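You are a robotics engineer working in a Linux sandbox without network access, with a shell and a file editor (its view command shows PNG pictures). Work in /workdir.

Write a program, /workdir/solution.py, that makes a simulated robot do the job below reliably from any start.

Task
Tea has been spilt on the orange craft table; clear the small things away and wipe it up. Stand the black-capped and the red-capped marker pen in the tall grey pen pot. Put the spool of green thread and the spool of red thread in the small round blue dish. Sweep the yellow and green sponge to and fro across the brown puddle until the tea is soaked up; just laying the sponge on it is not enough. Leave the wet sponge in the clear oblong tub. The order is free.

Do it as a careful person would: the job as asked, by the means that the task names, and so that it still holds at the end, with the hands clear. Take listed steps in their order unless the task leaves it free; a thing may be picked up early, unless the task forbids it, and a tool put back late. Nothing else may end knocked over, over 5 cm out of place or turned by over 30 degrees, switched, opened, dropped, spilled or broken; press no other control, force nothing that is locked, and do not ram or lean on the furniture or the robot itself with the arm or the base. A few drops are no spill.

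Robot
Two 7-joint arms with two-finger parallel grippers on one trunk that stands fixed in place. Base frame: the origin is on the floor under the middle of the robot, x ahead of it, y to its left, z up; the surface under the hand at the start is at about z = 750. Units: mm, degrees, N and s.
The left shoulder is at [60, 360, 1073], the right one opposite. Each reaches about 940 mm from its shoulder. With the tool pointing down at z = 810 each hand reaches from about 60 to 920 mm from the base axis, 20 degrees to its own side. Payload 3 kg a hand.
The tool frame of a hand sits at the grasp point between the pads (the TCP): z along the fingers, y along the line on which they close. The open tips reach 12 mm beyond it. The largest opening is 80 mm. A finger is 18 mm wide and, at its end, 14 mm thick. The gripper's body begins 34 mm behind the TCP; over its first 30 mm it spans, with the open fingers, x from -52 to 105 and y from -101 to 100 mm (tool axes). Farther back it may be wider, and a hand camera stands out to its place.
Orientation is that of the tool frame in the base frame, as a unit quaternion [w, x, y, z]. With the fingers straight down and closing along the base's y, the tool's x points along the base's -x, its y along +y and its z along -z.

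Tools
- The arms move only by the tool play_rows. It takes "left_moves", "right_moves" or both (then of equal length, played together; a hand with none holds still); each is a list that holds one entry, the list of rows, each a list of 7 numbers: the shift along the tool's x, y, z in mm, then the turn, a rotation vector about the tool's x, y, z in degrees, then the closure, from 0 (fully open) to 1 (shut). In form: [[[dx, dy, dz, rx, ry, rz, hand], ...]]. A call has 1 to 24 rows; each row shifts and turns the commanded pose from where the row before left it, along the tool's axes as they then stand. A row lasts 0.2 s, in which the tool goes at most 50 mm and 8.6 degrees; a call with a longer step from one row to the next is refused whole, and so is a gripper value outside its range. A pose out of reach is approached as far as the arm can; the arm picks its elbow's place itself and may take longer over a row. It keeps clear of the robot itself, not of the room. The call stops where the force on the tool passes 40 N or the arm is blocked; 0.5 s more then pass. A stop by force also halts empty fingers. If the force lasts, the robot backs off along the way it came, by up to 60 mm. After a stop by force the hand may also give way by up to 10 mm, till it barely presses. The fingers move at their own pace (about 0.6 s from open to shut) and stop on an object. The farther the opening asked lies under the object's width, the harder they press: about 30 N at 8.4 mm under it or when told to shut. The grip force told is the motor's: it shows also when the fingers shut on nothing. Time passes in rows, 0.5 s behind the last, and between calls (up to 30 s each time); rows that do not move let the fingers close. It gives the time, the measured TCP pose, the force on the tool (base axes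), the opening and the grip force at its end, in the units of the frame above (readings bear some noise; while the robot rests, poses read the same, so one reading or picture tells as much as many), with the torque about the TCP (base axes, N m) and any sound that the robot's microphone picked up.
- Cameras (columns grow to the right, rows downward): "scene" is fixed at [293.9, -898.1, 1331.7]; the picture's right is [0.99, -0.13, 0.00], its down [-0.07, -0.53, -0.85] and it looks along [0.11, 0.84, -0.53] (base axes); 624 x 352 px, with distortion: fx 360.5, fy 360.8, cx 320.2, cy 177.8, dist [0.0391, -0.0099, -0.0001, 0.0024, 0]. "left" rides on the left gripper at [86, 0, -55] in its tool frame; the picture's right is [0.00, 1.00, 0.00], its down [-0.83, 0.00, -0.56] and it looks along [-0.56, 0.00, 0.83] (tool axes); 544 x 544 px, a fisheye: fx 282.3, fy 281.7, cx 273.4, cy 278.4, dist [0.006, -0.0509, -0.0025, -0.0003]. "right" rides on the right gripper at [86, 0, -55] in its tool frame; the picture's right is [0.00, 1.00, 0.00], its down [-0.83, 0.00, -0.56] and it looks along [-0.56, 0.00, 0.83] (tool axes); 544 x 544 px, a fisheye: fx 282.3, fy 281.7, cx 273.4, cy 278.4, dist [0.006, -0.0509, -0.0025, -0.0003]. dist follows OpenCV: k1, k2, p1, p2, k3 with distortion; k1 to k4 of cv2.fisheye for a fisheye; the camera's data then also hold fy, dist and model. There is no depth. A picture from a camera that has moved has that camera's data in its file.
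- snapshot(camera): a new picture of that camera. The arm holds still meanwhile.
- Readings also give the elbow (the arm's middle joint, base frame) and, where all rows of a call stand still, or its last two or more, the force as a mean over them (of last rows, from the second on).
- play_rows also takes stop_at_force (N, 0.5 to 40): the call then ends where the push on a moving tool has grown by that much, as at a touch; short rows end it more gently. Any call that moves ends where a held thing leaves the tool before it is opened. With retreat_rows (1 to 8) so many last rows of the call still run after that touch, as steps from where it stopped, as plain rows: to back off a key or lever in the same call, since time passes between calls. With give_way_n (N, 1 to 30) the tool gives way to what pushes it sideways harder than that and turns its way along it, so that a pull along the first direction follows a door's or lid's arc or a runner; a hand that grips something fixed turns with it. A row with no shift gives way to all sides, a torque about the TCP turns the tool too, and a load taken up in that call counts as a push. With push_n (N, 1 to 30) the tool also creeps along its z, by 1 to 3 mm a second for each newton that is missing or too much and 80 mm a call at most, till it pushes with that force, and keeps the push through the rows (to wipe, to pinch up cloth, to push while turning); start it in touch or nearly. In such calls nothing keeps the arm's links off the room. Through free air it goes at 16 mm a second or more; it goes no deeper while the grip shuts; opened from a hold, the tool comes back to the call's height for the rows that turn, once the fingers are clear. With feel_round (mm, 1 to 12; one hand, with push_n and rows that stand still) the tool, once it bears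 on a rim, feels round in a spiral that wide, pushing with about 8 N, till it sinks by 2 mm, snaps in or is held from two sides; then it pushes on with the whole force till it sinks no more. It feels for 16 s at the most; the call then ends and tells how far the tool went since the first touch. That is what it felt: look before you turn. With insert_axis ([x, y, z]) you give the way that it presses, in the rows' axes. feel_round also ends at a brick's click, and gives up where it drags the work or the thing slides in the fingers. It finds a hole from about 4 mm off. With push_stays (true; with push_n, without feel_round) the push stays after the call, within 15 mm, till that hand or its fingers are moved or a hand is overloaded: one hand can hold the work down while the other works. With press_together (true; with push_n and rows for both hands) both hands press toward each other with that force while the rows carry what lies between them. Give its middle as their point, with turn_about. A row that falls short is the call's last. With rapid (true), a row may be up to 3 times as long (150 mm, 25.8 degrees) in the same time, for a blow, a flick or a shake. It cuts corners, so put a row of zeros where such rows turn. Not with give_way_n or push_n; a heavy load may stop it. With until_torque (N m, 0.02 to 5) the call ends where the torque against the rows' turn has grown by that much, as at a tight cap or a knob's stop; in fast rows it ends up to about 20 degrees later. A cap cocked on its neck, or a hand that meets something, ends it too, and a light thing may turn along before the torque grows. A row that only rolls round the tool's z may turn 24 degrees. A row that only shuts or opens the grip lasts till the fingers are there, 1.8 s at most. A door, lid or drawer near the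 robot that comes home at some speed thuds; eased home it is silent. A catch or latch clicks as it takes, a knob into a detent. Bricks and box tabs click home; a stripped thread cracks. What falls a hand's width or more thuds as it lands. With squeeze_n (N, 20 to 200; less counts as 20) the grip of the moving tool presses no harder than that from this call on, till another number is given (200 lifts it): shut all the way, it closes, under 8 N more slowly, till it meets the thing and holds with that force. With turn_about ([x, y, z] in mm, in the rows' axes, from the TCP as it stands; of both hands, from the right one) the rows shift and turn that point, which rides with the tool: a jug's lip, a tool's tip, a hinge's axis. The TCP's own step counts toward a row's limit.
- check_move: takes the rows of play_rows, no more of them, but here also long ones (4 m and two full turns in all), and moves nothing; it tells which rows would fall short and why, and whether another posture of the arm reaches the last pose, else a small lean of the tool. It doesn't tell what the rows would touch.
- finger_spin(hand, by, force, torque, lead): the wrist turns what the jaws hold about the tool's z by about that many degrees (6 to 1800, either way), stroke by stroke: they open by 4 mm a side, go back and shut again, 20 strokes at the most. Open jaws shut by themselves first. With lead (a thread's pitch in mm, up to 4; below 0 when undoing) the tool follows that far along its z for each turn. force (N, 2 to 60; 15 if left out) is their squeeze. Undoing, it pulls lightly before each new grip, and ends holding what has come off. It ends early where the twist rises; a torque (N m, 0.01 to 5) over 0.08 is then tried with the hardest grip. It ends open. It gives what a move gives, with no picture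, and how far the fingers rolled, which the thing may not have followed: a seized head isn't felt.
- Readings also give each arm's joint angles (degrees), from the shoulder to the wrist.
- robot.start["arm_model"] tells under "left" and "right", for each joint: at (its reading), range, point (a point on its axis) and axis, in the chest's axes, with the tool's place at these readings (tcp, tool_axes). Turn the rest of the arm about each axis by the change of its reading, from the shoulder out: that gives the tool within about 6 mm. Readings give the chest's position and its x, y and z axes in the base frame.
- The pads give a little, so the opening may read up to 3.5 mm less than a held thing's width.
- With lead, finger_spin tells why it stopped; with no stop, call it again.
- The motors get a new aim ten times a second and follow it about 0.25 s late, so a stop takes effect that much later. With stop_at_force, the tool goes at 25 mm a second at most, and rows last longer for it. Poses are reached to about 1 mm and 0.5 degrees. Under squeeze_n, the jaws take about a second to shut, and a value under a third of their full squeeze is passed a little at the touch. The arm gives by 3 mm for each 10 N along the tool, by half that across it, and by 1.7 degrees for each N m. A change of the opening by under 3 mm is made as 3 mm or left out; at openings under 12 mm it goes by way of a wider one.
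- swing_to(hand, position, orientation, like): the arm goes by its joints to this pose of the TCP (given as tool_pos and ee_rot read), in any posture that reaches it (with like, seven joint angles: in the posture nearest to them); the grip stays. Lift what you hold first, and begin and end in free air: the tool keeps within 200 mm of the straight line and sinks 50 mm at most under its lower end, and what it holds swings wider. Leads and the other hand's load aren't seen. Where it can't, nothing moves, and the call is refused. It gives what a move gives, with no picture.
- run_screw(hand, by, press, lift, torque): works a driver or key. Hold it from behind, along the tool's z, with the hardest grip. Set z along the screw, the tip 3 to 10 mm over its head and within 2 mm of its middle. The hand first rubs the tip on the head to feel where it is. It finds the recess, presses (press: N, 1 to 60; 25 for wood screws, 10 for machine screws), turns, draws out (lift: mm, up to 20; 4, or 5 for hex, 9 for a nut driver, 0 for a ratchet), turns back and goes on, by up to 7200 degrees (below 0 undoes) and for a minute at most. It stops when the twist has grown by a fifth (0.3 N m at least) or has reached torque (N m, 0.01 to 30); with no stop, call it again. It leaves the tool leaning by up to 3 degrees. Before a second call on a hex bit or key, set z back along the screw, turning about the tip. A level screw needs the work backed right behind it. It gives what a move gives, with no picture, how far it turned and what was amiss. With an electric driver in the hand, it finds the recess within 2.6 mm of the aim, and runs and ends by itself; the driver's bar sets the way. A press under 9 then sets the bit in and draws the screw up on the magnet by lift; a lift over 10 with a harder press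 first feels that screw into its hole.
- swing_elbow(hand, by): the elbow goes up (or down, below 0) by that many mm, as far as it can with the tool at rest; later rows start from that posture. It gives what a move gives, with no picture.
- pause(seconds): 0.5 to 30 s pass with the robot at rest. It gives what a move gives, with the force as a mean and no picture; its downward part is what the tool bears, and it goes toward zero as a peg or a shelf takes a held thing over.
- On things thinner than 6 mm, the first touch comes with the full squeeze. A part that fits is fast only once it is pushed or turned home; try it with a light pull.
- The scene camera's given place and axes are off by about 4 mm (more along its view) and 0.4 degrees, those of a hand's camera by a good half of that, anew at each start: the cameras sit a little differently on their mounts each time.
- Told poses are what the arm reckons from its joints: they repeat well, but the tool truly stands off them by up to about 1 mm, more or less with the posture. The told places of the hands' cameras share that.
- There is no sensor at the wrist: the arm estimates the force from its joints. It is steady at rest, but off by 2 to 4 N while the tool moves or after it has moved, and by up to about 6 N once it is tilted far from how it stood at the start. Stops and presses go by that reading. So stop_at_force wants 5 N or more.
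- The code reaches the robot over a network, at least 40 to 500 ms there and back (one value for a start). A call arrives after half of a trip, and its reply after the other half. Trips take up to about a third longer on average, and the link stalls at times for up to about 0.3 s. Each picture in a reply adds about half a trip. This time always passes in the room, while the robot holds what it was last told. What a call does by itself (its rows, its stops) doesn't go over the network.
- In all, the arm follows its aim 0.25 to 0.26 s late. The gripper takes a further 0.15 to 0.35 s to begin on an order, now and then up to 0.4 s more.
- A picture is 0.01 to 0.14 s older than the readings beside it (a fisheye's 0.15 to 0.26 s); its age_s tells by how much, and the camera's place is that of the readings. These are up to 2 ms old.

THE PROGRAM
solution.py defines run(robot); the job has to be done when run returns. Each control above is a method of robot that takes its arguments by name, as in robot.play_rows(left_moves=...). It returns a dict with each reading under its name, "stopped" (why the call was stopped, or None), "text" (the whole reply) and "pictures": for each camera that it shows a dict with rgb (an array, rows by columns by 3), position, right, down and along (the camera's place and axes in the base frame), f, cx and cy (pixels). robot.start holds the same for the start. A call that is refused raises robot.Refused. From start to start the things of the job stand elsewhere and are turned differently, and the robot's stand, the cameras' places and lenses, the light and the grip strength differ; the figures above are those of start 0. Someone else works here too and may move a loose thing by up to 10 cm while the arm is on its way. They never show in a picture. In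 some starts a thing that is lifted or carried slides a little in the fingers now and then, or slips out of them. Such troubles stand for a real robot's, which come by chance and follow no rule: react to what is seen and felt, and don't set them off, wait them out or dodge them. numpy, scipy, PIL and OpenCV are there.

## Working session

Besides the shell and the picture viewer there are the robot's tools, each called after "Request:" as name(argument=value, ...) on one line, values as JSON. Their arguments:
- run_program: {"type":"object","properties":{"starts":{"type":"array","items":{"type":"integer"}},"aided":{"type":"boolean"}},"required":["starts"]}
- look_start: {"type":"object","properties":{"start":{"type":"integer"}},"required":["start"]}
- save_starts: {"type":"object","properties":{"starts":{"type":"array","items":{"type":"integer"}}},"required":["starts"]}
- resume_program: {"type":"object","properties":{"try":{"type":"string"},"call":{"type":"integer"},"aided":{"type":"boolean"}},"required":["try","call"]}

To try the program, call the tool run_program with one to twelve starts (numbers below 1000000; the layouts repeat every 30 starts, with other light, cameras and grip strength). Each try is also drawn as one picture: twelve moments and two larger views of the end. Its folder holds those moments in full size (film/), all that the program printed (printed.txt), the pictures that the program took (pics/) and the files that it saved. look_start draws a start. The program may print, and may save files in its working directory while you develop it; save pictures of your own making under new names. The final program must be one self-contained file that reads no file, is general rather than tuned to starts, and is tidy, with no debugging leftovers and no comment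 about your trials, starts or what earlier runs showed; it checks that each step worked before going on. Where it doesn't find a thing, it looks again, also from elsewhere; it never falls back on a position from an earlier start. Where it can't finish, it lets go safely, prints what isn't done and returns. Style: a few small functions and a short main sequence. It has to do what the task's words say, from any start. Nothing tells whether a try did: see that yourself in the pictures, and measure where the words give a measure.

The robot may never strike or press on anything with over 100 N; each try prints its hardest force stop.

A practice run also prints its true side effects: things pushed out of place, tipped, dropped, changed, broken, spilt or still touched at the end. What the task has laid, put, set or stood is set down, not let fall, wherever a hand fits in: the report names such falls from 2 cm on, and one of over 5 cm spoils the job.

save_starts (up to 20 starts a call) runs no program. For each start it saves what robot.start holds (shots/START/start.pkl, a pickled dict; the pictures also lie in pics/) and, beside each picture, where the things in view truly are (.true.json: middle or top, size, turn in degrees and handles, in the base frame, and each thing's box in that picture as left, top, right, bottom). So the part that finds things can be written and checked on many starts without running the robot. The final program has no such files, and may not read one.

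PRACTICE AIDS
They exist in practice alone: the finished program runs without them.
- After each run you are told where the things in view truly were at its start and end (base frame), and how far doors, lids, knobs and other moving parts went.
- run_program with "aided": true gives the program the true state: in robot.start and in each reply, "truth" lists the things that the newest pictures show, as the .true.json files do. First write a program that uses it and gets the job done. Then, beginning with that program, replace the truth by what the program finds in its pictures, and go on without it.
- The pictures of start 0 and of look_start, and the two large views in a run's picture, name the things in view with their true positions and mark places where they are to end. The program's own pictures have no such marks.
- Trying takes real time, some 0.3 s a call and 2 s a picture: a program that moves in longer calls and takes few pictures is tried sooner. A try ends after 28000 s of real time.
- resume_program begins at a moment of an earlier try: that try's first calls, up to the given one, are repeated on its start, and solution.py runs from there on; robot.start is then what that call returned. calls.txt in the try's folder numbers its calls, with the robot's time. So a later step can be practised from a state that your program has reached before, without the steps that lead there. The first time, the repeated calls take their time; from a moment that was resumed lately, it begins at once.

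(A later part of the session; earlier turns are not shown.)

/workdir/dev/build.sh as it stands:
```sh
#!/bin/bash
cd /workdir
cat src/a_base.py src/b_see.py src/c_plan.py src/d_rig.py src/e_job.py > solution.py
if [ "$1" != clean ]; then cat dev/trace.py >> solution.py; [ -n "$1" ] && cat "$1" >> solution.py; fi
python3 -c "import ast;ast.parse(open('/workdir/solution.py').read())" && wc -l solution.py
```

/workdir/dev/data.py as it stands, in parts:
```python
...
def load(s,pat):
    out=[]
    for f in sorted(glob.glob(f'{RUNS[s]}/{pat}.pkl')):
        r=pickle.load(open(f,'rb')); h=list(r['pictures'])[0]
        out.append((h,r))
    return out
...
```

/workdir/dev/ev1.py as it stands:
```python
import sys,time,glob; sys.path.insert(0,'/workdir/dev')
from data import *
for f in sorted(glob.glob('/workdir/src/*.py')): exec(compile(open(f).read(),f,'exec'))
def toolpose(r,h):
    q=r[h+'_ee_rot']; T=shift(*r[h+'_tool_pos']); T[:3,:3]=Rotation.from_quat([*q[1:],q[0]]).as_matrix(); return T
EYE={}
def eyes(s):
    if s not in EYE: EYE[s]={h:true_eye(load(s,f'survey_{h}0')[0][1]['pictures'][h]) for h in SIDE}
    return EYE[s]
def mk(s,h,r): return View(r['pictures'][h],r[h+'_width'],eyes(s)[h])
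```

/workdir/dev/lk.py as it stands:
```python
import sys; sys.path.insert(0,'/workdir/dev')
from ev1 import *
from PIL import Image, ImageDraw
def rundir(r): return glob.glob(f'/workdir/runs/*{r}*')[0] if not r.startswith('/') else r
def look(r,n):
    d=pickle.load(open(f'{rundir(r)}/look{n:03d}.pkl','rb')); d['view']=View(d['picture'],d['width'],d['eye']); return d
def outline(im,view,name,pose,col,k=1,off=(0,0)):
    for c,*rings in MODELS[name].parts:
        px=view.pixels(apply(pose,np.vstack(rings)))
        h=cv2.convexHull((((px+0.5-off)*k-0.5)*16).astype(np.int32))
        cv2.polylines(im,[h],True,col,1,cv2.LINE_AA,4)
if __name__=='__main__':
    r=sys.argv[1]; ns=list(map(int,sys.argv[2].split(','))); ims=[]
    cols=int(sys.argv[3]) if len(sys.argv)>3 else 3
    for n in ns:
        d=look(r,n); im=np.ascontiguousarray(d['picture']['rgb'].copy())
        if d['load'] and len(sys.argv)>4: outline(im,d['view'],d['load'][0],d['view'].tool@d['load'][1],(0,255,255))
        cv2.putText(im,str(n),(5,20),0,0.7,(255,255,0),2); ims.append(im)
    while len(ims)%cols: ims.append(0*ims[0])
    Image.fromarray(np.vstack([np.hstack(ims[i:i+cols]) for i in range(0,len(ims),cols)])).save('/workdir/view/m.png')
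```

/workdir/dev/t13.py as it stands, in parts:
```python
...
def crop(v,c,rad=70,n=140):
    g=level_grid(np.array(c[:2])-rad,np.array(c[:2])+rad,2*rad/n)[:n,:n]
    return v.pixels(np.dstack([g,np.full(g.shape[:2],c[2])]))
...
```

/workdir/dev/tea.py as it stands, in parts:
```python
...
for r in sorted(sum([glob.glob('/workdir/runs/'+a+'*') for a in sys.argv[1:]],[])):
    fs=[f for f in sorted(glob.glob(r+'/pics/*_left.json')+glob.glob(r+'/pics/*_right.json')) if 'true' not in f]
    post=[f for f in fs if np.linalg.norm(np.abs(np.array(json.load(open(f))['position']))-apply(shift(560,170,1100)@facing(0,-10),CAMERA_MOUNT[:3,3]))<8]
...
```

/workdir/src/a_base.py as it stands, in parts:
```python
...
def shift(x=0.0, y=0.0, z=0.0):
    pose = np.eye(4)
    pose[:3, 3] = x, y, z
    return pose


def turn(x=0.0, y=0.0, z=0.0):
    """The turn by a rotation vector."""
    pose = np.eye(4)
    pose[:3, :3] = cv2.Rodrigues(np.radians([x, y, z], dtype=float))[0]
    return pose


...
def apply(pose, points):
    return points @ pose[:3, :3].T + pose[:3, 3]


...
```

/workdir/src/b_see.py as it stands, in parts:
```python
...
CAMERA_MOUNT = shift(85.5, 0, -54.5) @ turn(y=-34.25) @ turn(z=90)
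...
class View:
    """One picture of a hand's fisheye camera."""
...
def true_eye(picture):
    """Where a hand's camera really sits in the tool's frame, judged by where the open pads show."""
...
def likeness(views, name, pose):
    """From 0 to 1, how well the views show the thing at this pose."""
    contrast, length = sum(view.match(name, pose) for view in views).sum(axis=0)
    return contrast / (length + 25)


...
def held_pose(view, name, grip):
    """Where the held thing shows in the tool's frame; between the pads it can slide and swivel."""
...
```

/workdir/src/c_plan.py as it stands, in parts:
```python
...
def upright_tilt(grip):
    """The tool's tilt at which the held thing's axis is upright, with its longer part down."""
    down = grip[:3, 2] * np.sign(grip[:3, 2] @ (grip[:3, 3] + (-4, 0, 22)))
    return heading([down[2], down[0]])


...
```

View /workdir/view/m.png

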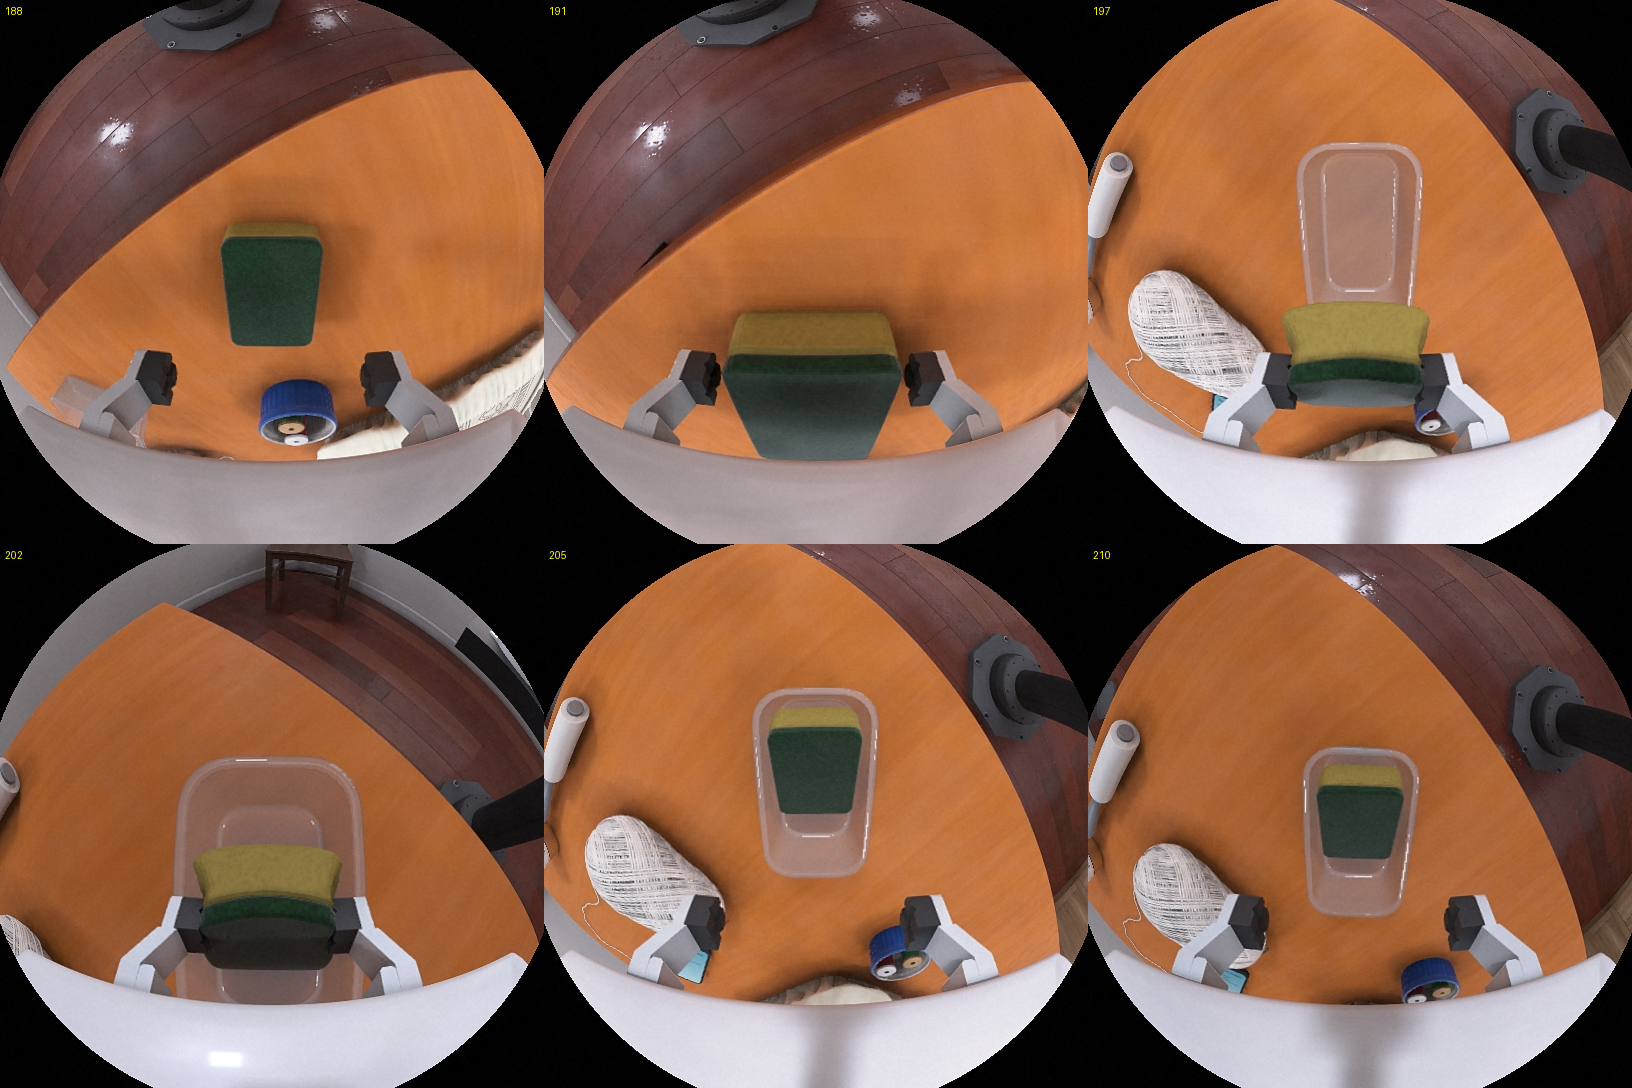

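```bash
cd /workdir; export OMP_NUM_THREADS=1 OPENBLAS_NUM_THREADS=1; dev/build.sh >/dev/null; cat > dev/s1.py <<'E'
# in-hand sponge looks of aided runs: nominal grip, truth, and the fit
import sys,re; sys.path.insert(0,'dev')
from lk import *
out=[]
for r in sorted(sum([glob.glob('/workdir/runs/'+a+'*') for a in sys.argv[1:]],[])):
    for f in sorted(glob.glob(r+'/look*.pkl')):
        d=pickle.load(open(f,'rb'))
        if not d['load'] or d['load'][0]!='sponge': continue
        pic=d['picture']; cam=shift(*pic['position']); cam[:3,:3]=np.array([pic['right'],pic['down'],pic['along']]).T; tool=cam@np.linalg.inv(CAMERA_MOUNT)
        t=[t for t in d['truth'] or [] if t['name']=='sponge']
        g=d['load'][1]
        if t:
            c=apply(np.linalg.inv(tool),np.array(t[0]['centre'],float))
            out.append(dict(run=r[-12:],n=int(f[-7:-4]),picture=pic,width=d['width'],eye=d['eye'],grip=g,true=c,t=t[0],things=d['things']))
            print(r[-12:],f[-7:-4],'z%.0f'%tool[2,3],g[:3,3].round(),'true',c.round(),'tilt',t[0].get('tilt'),'tooltilt %.0f'%np.degrees(np.arcsin(-tool[2,0])),'w%.1f'%d['width'])
pickle.dump(out,open('/tmp/sponge.pkl','wb'))
E
python dev/s1.py 019 020 | awk '{print}' | cut -c1-130
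```

```text
019_start156 034 z807 [ 0.  0. 14.] true [-1.  0. 18.] tilt None tooltilt -0 w47.9
019_start156 038 z801 [0. 0. 8.] true [-1.  0.  9.] tilt None tooltilt -0 w48.3
019_start156 042 z940 [-32.   0.  13.] true [-31.   1.  20.] tilt None tooltilt -5 w47.9
019_start156 043 z830 [-32.   0.  13.] true [-32.   1.  16.] tilt None tooltilt -47 w47.9
019_start157 049 z801 [-2.  0.  8.] true [-3. -0. 10.] tilt None tooltilt -25 w48.6
019_start157 053 z942 [-32.   0.  13.] true [-31.  -1.  20.] tilt None tooltilt -5 w47.9
019_start157 054 z830 [-32.   0.  13.] true [-31.  -1.  17.] tilt None tooltilt -47 w47.9
019_start158 033 z801 [-2. -0.  8.] true [-3. -0. 10.] tilt None tooltilt -25 w46.9
019_start158 037 z939 [-32.   0.  13.] true [-32.   0.  20.] tilt None tooltilt -5 w46.4
019_start158 038 z829 [-32.   0.  13.] true [-33.  -0.  16.] tilt None tooltilt -40 w46.4
019_start159 031 z800 [-2.  0.  8.] true [-3.  1.  9.] tilt None tooltilt -25 w48.3
019_start159 035 z941 [-32.   0.  13.] true [-31.  -1.  19.] tilt None tooltilt -5 w46.5
019_start159 036 z829 [-32.   0.  13.] true [-31.   0.  15.] tilt None tooltilt -47 w46.5
019_start160 029 z805 [ 0. -0.  8.] true [-2. -0. 11.] tilt None tooltilt 0 w48.1
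019_start160 033 z939 [-32.   0.  13.] true [-31.  -0.  21.] tilt None tooltilt -5 w47.7
019_start160 034 z829 [-32.   0.  13.] true [-31.  -0.  17.] tilt None tooltilt -47 w47.9
019_start161 037 z801 [ 0. -0.  8.] true [ 1. -1. 11.] tilt None tooltilt -0 w46.5
019_start161 041 z801 [ 0. -0.  8.] true [ 0. -1. 10.] tilt None tooltilt -0 w46.5
019_start161 045 z939 [-32.   0.  13.] true [-33.  -0.  19.] tilt None tooltilt -5 w46.2
019_start161 046 z828 [-32.   0.  13.] true [-34.  -0.  17.] tilt None tooltilt -33 w46.2
019_start166 030 z801 [-2.  0.  8.] true [-3.  0.  9.] tilt None tooltilt -25 w49.0
019_start166 034 z940 [-32.   0.  13.] true [-31.  -1.  20.] tilt None tooltilt -5 w48.2
019_start166 035 z830 [-32.   0.  13.] true [-31.  -0.  15.] tilt None tooltilt -47 w48.2
019_start168 042 z802 [0. 0. 8.] true [-2.  2. 11.] tilt None tooltilt -0 w48.3
019_start168 046 z801 [0. 0. 8.] true [-0.  0.  9.] tilt None tooltilt -0 w48.2
019_start168 050 z940 [-32.   0.  13.] true [-33.   1.  20.] tilt None tooltilt -5 w46.7
019_start168 051 z829 [-32.   0.  13.] true [-32.   1.  15.] tilt None tooltilt -47 w46.7
019_start169 048 z801 [0. 0. 8.] true [-2. -0. 10.] tilt None tooltilt -0 w48.1
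019_start169 052 z801 [0. 0. 8.] true [-1. -0.  9.] tilt None tooltilt -0 w48.4
019_start169 056 z939 [-32.  -0.  13.] true [-30.   0.  19.] tilt None tooltilt -5 w48.4
019_start169 057 z830 [-32.  -0.  13.] true [-31.   0.  15.] tilt None tooltilt -47 w48.4
020_start170 031 z802 [-0. -0.  8.] true [-1. -1. 12.] tilt None tooltilt -0 w48.6
020_start170 035 z800 [0. 0. 8.] true [-0. -0.  9.] tilt None tooltilt -0 w48.5
020_start170 039 z939 [-32.   0.  13.] true [-31.  -0.  20.] tilt None tooltilt -5 w47.8
020_start170 040 z830 [-32.   0.  13.] true [-32.  -0.  15.] tilt None tooltilt -47 w47.8
020_start171 032 z801 [-2.  0.  8.] true [-3. -0. 10.] tilt None tooltilt -25 w48.1
020_start171 036 z801 [ 0. -0.  8.] true [ 1. -0. 11.] tilt None tooltilt 1 w48.1
020_start171 040 z939 [-32.   0.  13.] true [-31.   1.  18.] tilt None tooltilt -5 w47.8
020_start171 041 z829 [-32.   0.  13.] true [-31.  -0.  14.] tilt None tooltilt -47 w47.8
020_start172 030 z801 [ 0. -0.  8.] true [-0. -2. 11.] tilt None tooltilt 0 w46.2
020_start172 034 z801 [ 0. -0.  8.] true [ 1.  0. 10.] tilt None tooltilt -0 w48.3
020_start172 038 z940 [-32.   0.  13.] true [-31.   0.  20.] tilt None tooltilt -5 w46.5
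020_start172 039 z830 [-32.   0.  13.] true [-32.   0.  15.] tilt None tooltilt -47 w46.7
020_start173 034 z801 [0. 0. 8.] true [-1.  0. 10.] tilt None tooltilt 0 w49.0
020_start173 038 z937 [-32.  -0.  13.] true [-32.  -0.  19.] tilt None tooltilt -5 w48.6
020_start173 039 z830 [-32.  -0.  13.] true [-31.  -0.  14.] tilt None tooltilt -47 w48.6
020_start174 035 z806 [-4. -0. 13.] true [-7. -1. 15.] tilt None tooltilt -25 w47.8
020_start174 039 z801 [0. 0. 8.] true [-1. -1.  8.] tilt None tooltilt -0 w48.7
020_start174 043 z939 [-32.  -0.  13.] true [-31.  -1.  25.] tilt None tooltilt -5 w47.6
020_start174 044 z830 [-32.  -0.  13.] true [-31.  -0.  18.] tilt None tooltilt -47 w47.8
020_start175 032 z801 [ 0. -0.  8.] true [-2. -1. 10.] tilt None tooltilt -1 w48.1
020_start175 036 z801 [0. 0. 8.] true [-1. -1.  9.] tilt None tooltilt -0 w48.2
020_start175 040 z940 [-32.   0.  13.] true [-31.  -1.  20.] tilt None tooltilt -5 w47.9
020_start175 041 z829 [-32.   0.  13.] true [-31.  -0.  16.] tilt None tooltilt -47 w47.9
020_start176 058 z801 [0. 0. 8.] true [-2.  1. 11.] tilt None tooltilt -0 w48.2
020_start176 062 z801 [-0.  0.  8.] true [-0.  1.  9.] tilt None tooltilt -0 w48.5
020_start176 066 z940 [-32.  -0.  13.] true [-33.   0.  19.] tilt None tooltilt -5 w47.9
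020_start176 067 z830 [-32.  -0.  13.] true [-33.   1.  14.] tilt None tooltilt -47 w47.9
020_start177 029 z801 [-0.  0.  8.] true [-1.  1. 11.] tilt None tooltilt 0 w46.2
020_start177 033 z801 [0. 0. 8.] true [0. 0. 9.] tilt None tooltilt -0 w47.4
020_start177 034 z870 [0. 0. 8.] true [-0.  0.  9.] tilt None tooltilt -0 w47.4
020_start177 043 z801 [ 0. -0.  8.] true [-0.  0. 10.] tilt None tooltilt -0 w47.4
020_start177 047 z939 [-32.  -0.  13.] true [-30.  -2.  20.] tilt None tooltilt -5 w46.6
020_start177 048 z830 [-32.  -0.  13.] true [-31.  -1.  15.] tilt None tooltilt -47 w46.6
020_start178 064 z801 [-2.  0.  8.] true [-2. -0. 10.] tilt None tooltilt -25 w48.3
020_start178 068 z801 [0. 0. 8.] true [-1.  1. 10.] tilt None tooltilt 0 w48.1
020_start178 072 z801 [ 0. -0.  8.] true [-0.  1.  8.] tilt None tooltilt 0 w48.5
020_start178 076 z940 [-32.   0.  13.] true [-32.   1.  19.] tilt None tooltilt -5 w47.6
020_start178 077 z830 [-32.   0.  13.] true [-32.  -0.  14.] tilt None tooltilt -47 w47.6
020_start187 033 z801 [-2. -0.  8.] true [-3. -1.  9.] tilt None tooltilt -25 w48.3
020_start187 037 z801 [-0.  0.  8.] true [-1. -1. 10.] tilt None tooltilt 0 w48.3
020_start187 041 z938 [-32.   0.  13.] true [-32.  -1.  19.] tilt None tooltilt -5 w47.9
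020_start187 042 z831 [-32.   0.  13.] true [-32.   1.  15.] tilt None tooltilt -47 w47.9
020_start198 037 z801 [0. 0. 8.] true [-4.  1. 10.] tilt None tooltilt 0 w48.6
020_start198 041 z940 [-32.  -0.  13.] true [-32.   0.  19.] tilt None tooltilt -5 w48.0
020_start198 042 z830 [-32.  -0.  13.] true [-32.   0.  14.] tilt None tooltilt -47 w48.0
020_start199 030 z801 [ 0. -0.  8.] true [-0. -1. 10.] tilt None tooltilt -0 w47.5
020_start199 034 z801 [0. 0. 8.] true [ 0. -0.  9.] tilt None tooltilt 0 w47.9
020_start199 038 z939 [-32.  -0.  13.] true [-30.   1.  19.] tilt None tooltilt -5 w47.5
020_start199 039 z830 [-32.  -0.  13.] true [-31.   0.  16.] tilt None tooltilt -47 w47.5
```

```bash
cd /workdir; python - <<'E'
import json,glob,numpy as np
from PIL import Image,ImageDraw
ims=[]
for r in ['022_start221','022_start223','022_start224','022_start226','022_start227','023_start230','023_start231']:
    fs=sorted(glob.glob(f'runs/{r}/pics/*.json')); P=[json.load(open(f))['position'] for f in fs]
    for i in range(9,len(fs)-7):
        if P[i][2]<900 and P[i+1][2]>1150:
            print(r,fs[i][-14:],np.round(P[i]))
            for j in (i-1,i):
                im=Image.open(fs[j][:-5]+'.png').convert('RGB').crop((72,60,472,460)); ImageDraw.Draw(im).text((5,5),r[-3:]+' '+fs[j][-14:-5],fill='yellow'); ims.append(im)
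M=Image.new('RGB',(1600,400*((len(ims)+3)//4)))
for i,im in enumerate(ims): M.paste(im,(400*(i%4),400*(i//4)))
M.save('view/m.png')
E
```

```text
022_start221 /025_left.json [558. 166. 863.]
022_start223 091_right.json [ 636. -311.  850.]
022_start224 095_right.json [ 615. -175.  870.]
022_start226 /053_left.json [810. 221. 854.]
022_start227 /025_left.json [802. 400. 796.]
023_start230 077_right.json [ 527. -219.  870.]
023_start231 094_right.json [ 728. -294.  849.]
```

View /workdir/view/m.png

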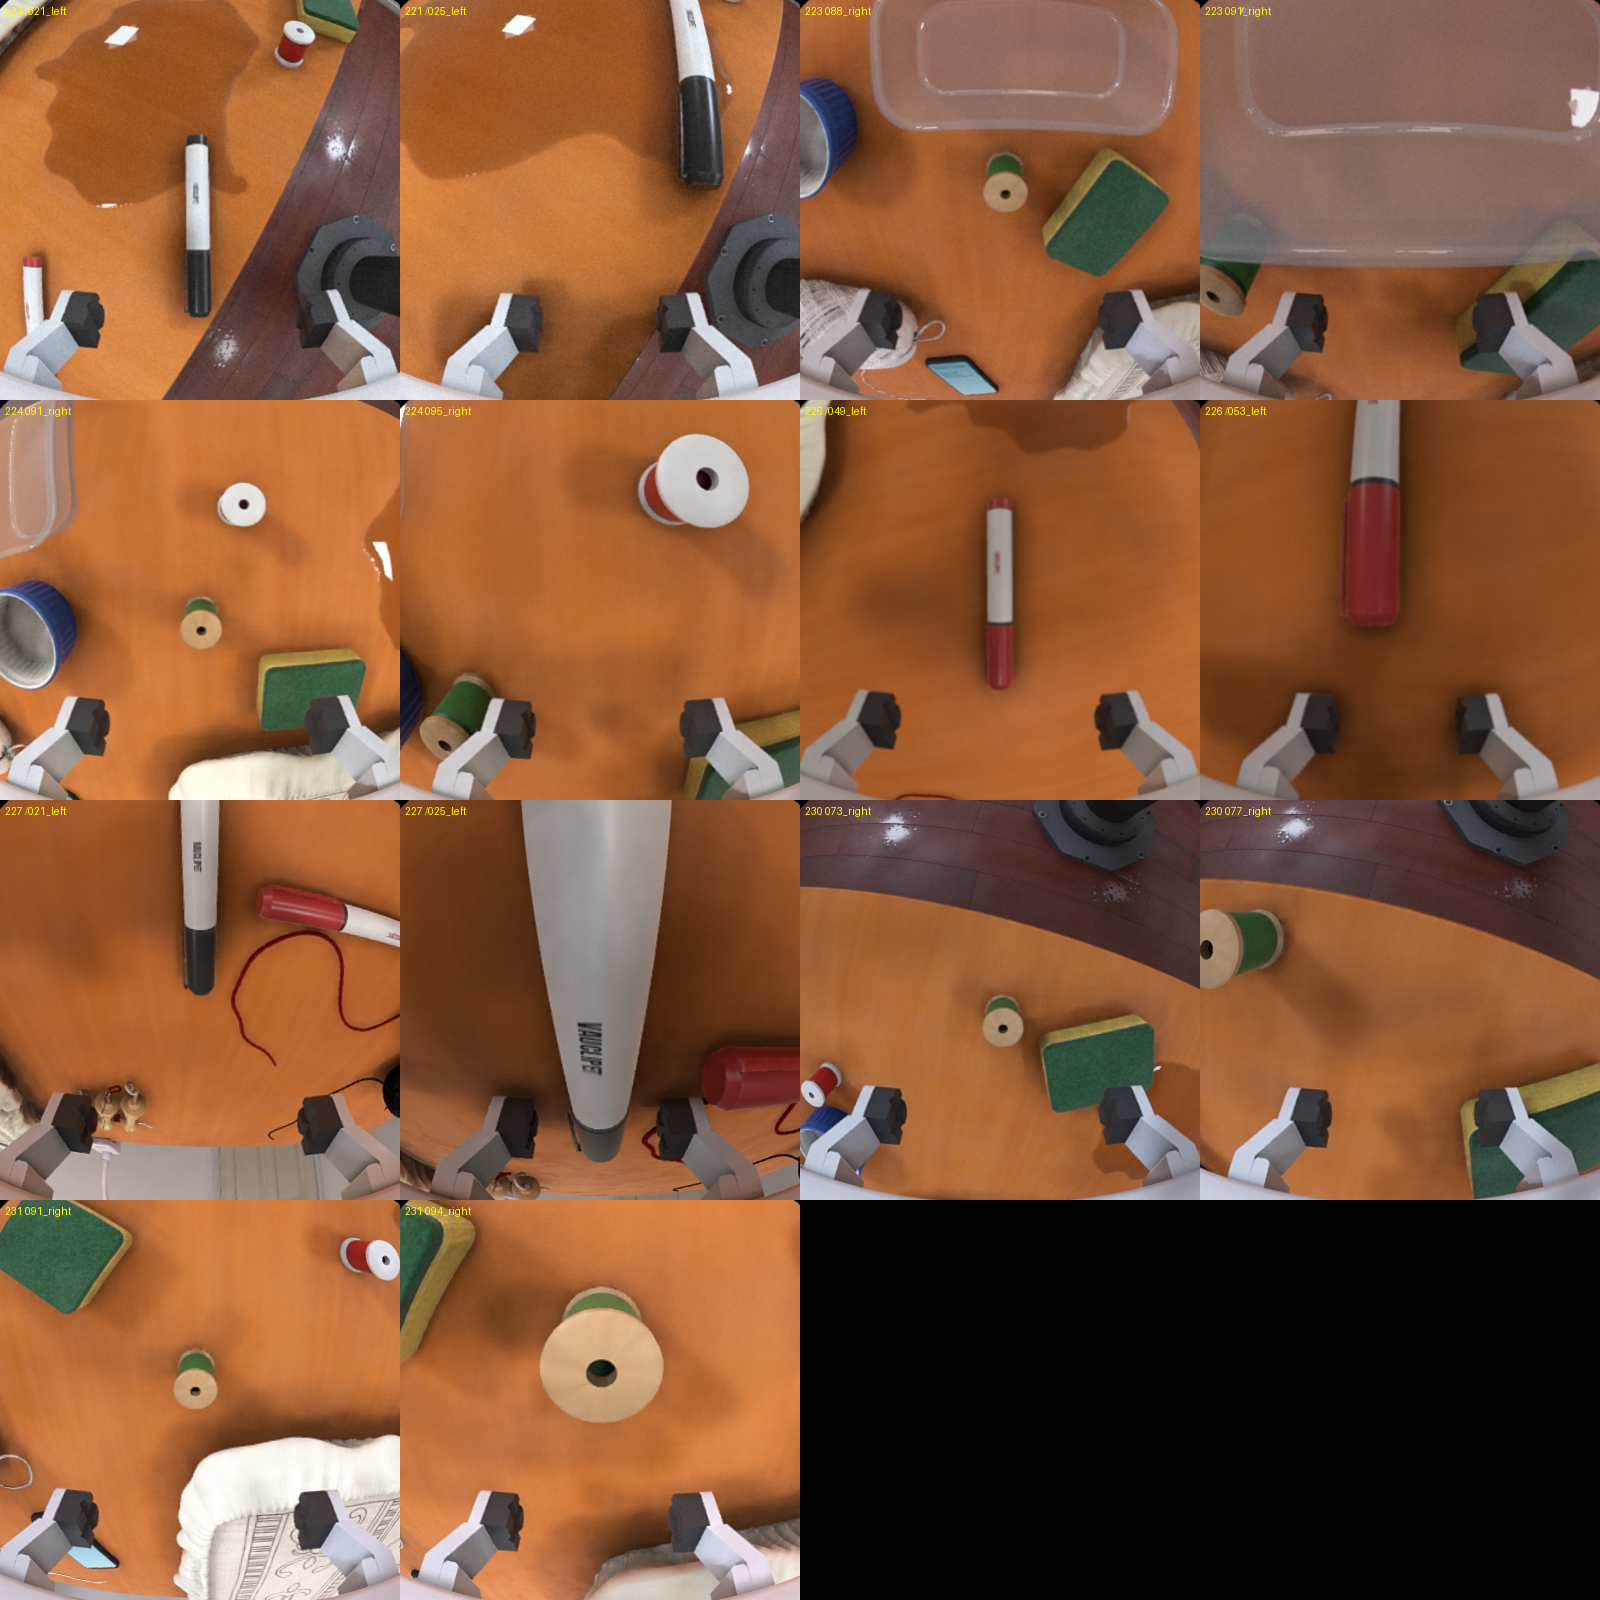

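Request:
run_program(starts=[236], aided=true)

```text
start 236: the program ran to its end; ended at 472 s after 187 calls; force stops 0; side effects: none; picture: runs/024_start236/film.png
truly, at the start (base frame, mm): marker pen middle [564.0, 236.0, 759.0], turned -142.0 degrees; pen pot middle [736.0, 601.0, 799.0], turned -90.0 degrees; marker pen middle [566.0, 401.0, 759.0], turned 73.0 degrees; thread spool middle [598.0, -229.0, 771.0], turned 178.0 degrees; dish for yarn ends middle [781.0, -174.0, 773.0], turned -172.0 degrees; thread spool middle [774.0, 16.0, 771.0], turned 124.0 degrees; sponge middle [579.0, -67.0, 766.0]; plastic tub middle [677.0, -446.0, 780.0], turned 44.0 degrees
truly, at the end (base frame, mm): marker pen middle [732.0, 588.0, 819.0], turned -95.0 degrees; pen pot middle [736.0, 601.0, 799.0], turned -90.0 degrees; marker pen middle [710.0, 605.0, 822.0], turned -51.0 degrees; thread spool middle [760.0, -173.0, 779.0], turned 180.0 degrees; dish for yarn ends middle [781.0, -174.0, 773.0], turned -172.0 degrees; thread spool middle [795.0, -186.0, 779.0], turned 65.0 degrees; sponge middle [670.0, -452.0, 770.0]; plastic tub middle [677.0, -446.0, 780.0], turned 44.0 degrees
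tea 1250
trying again: the red spool is not between the fingers
tea 0
done
calls 187 pictures 51 cpu 83
```

```bash
cd /workdir; export OMP_NUM_THREADS=1 OPENBLAS_NUM_THREADS=1; cat > dev/s2.py <<'E'
import json,glob,sys; sys.path.insert(0,'dev')
from lk import *
ims=[]
for r in sorted(glob.glob('runs/02[123]_*')):
    fs=sorted(glob.glob(r+'/pics/*_right.json')); D=[json.load(open(f)) for f in fs]
    i=max(i for i,d in enumerate(D) if 905<d['position'][2]<945 and d['along'][2]<-0.93 and d['position'][1]<-150)
    im=np.array(Image.open(fs[i-1][:-5]+'.png').convert('RGB'))[250:430,162:382].copy(); cv2.putText(im,r[-3:],(3,15),0,0.5,(255,255,0),1); ims.append(im)
Image.fromarray(np.vstack([np.hstack(ims[i:i+6]) for i in range(0,30,6)])).save('view/m.png')
E
python dev/s2.py
```

```text
(no output)
```

View /workdir/view/m.png

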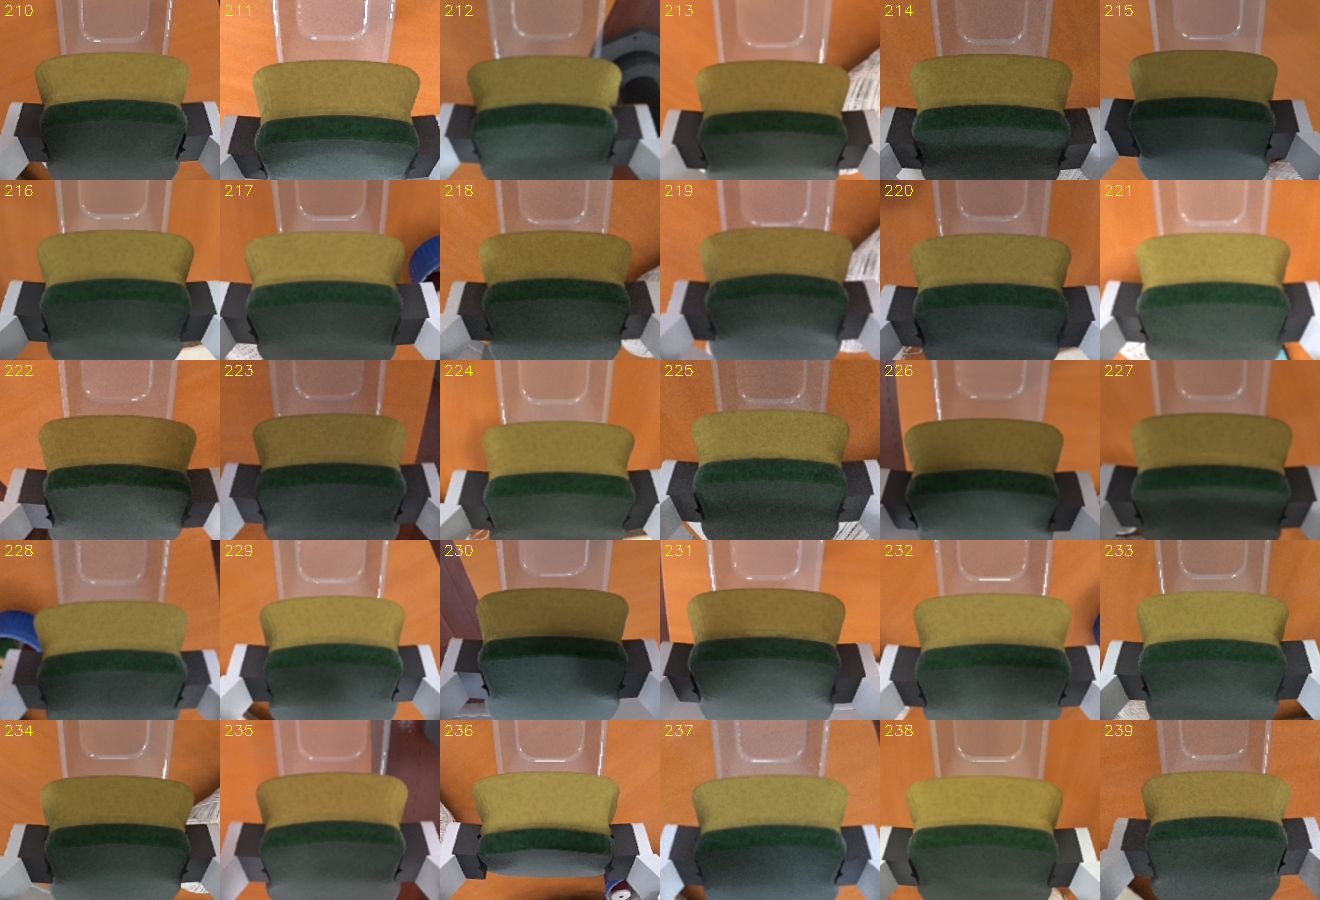

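```bash
cd /workdir; export OMP_NUM_THREADS=1 OPENBLAS_NUM_THREADS=1; cat > dev/s3.py <<'E'
import json,glob,sys,time; sys.path.insert(0,'dev')
from lk import *
def pic(f):
    d=json.load(open(f)); d['rgb']=np.array(Image.open(f[:-5]+'.png').convert('RGB'))
    for k in ('position','right','down','along'): d[k]=np.array(d[k],float)
    return d
S=pickle.load(open('/tmp/sponge.pkl','rb'))
G=[s for s in S if s['grip'][0,3]<-20][0]['grip']
if __name__=='__main__':
    r='runs/023_start236/pics/'; eye=true_eye(pic(r+'000_right.json')); ims=[]
    for n in (197,202):
        v=View(pic(r+'%d_right.json'%n),47.5,eye); g=held_pose(v,'sponge',G)
        print(n,None if g is None else (g[:3,3].round(),upright_tilt(g)),[(a,round(likeness([v],'sponge',v.tool@turn(y=a)@G),2)) for a in range(-10,50,5)])
        im=v.picture['rgb'].copy(); outline(im,v,'sponge',v.tool@(G if g is None else g),(0,255,255)); ims.append(im)
    for s in S[::2]:
        v=View(s['picture'],s['width'],s['eye']); g=held_pose(v,'sponge',s['grip'])
        print(s['run'],s['n'],s['grip'][:3,3].round(),'true',s['true'].round(),None if g is None else (g[:3,3].round(),round(upright_tilt(g)-upright_tilt(s['grip']))),round(likeness([v],'sponge',v.tool@(s['grip'] if g is None else g)),2))
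        if len(ims)<6: im=v.picture['rgb'].copy(); outline(im,v,'sponge',v.tool@(s['grip'] if g is None else g),(0,255,255)); ims.append(im)
    Image.fromarray(np.vstack([np.hstack(ims[:3]),np.hstack(ims[3:6])])).save('view/m.png')
E
python dev/s3.py
```

```text
197 (array([-29.,   0.,  20.]), np.float64(10.53143543544599)) [(-10, np.float64(0.13)), (-5, np.float64(0.18)), (0, np.float64(0.27)), (5, np.float64(0.36)), (10, np.float64(0.42)), (15, np.float64(0.36)), (20, np.float64(0.25)), (25, np.float64(0.22)), (30, np.float64(0.19)), (35, np.float64(0.12)), (40, np.float64(0.09)), (45, np.float64(0.06))]
202 (array([-30.,   0.,  20.]), np.float64(7.777918391732669)) [(-10, np.float64(0.3)), (-5, np.float64(0.27)), (0, np.float64(0.26)), (5, np.float64(0.26)), (10, np.float64(0.3)), (15, np.float64(0.31)), (20, np.float64(0.2)), (25, np.float64(0.17)), (30, np.float64(0.14)), (35, np.float64(0.09)), (40, np.float64(0.08)), (45, np.float64(0.06))]
019_start156 34 [ 0.  0. 14.] true [-1.  0. 18.] (array([-1.,  0., 18.]), 2) 0.52
019_start156 42 [-32.   0.  13.] true [-31.   1.  20.] (array([-32.,   0.,  14.]), 0) 0.62
019_start157 49 [-2.  0.  8.] true [-3. -0. 10.] (array([-4.,  0., 13.]), 2) 0.51
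019_start157 54 [-32.   0.  13.] true [-31.  -1.  17.] (array([-32.,   0.,  15.]), -1) 0.53
019_start158 37 [-32.   0.  13.] true [-32.   0.  20.] (array([-31.,   0.,  15.]), 1) 0.58
019_start159 31 [-2.  0.  8.] true [-3.  1.  9.] None 0.25
019_start159 36 [-32.   0.  13.] true [-31.   0.  15.] (array([-32.,   0.,  15.]), -2) 0.54
019_start160 33 [-32.   0.  13.] true [-31.  -0.  21.] (array([-31.,   0.,  16.]), 1) 0.58
019_start161 37 [ 0. -0.  8.] true [ 1. -1. 11.] (array([ 0., -0., 11.]), 2) 0.49
019_start161 45 [-32.   0.  13.] true [-33.  -0.  19.] (array([-33.,   0.,  16.]), 1) 0.59
019_start166 30 [-2.  0.  8.] true [-3.  0.  9.] (array([-2.,  0., 10.]), -4) 0.53
019_start166 35 [-32.   0.  13.] true [-31.  -0.  15.] (array([-31.,   0.,  12.]), -3) 0.57
019_start168 46 [0. 0. 8.] true [-0.  0.  9.] (array([1., 0., 8.]), 1) 0.5
019_start168 51 [-32.   0.  13.] true [-32.   1.  15.] (array([-32.,   0.,  15.]), -2) 0.53
019_start169 52 [0. 0. 8.] true [-1. -0.  9.] (array([ 0.,  0., 10.]), 2) 0.54
019_start169 57 [-32.  -0.  13.] true [-31.   0.  15.] (array([-32.,  -0.,  14.]), -2) 0.59
020_start170 35 [0. 0. 8.] true [-0. -0.  9.] (array([ 1.,  0., 12.]), 3) 0.54
020_start170 40 [-32.   0.  13.] true [-32.  -0.  15.] (array([-32.,   0.,  14.]), -2) 0.55
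020_start171 36 [ 0. -0.  8.] true [ 1. -0. 11.] (array([ 1., -0., 10.]), 2) 0.53
020_start171 41 [-32.   0.  13.] true [-31.  -0.  14.] (array([-33.,   0.,  14.]), -2) 0.57
020_start172 34 [ 0. -0.  8.] true [ 1.  0. 10.] (array([ 1., -0., 11.]), 3) 0.52
020_start172 39 [-32.   0.  13.] true [-32.   0.  15.] (array([-33.,   0.,  15.]), -2) 0.53
020_start173 38 [-32.  -0.  13.] true [-32.  -0.  19.] (array([-32.,  -0.,  15.]), 1) 0.64
020_start174 35 [-4. -0. 13.] true [-7. -1. 15.] (array([-7., -0., 19.]), 3) 0.48
020_start174 43 [-32.  -0.  13.] true [-31.  -1.  25.] (array([-30.,  -0.,  15.]), 4) 0.52
020_start175 32 [ 0. -0.  8.] true [-2. -1. 10.] (array([ 0., -0.,  8.]), 1) 0.5
020_start175 40 [-32.   0.  13.] true [-31.  -1.  20.] (array([-31.,   0.,  15.]), 2) 0.59
020_start176 58 [0. 0. 8.] true [-2.  1. 11.] (array([1., 0., 9.]), 2) 0.49
020_start176 66 [-32.  -0.  13.] true [-33.   0.  19.] (array([-32.,  -0.,  13.]), 0) 0.62
020_start177 29 [-0.  0.  8.] true [-1.  1. 11.] (array([1., 0., 9.]), 1) 0.49
020_start177 34 [0. 0. 8.] true [-0.  0.  9.] (array([ 1.,  0., 10.]), 2) 0.48
020_start177 47 [-32.  -0.  13.] true [-30.  -2.  20.] (array([-31.,  -0.,  16.]), 1) 0.47
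020_start178 64 [-2.  0.  8.] true [-2. -0. 10.] None 0.18
020_start178 72 [ 0. -0.  8.] true [-0.  1.  8.] (array([ 1., -0.,  8.]), 2) 0.55
020_start178 77 [-32.   0.  13.] true [-32.  -0.  14.] (array([-32.,   0.,  15.]), -2) 0.6
020_start187 37 [-0.  0.  8.] true [-1. -1. 10.] (array([1., 0., 8.]), 2) 0.51
020_start187 42 [-32.   0.  13.] true [-32.   1.  15.] (array([-33.,   0.,  15.]), -1) 0.56
020_start198 41 [-32.  -0.  13.] true [-32.   0.  19.] (array([-31.,  -0.,  14.]), 1) 0.59
020_start199 30 [ 0. -0.  8.] true [-0. -1. 10.] (array([ 0., -0.,  9.]), 1) 0.49
020_start199 38 [-32.  -0.  13.] true [-30.   1.  19.] (array([-32.,  -0.,  15.]), 1) 0.59
```

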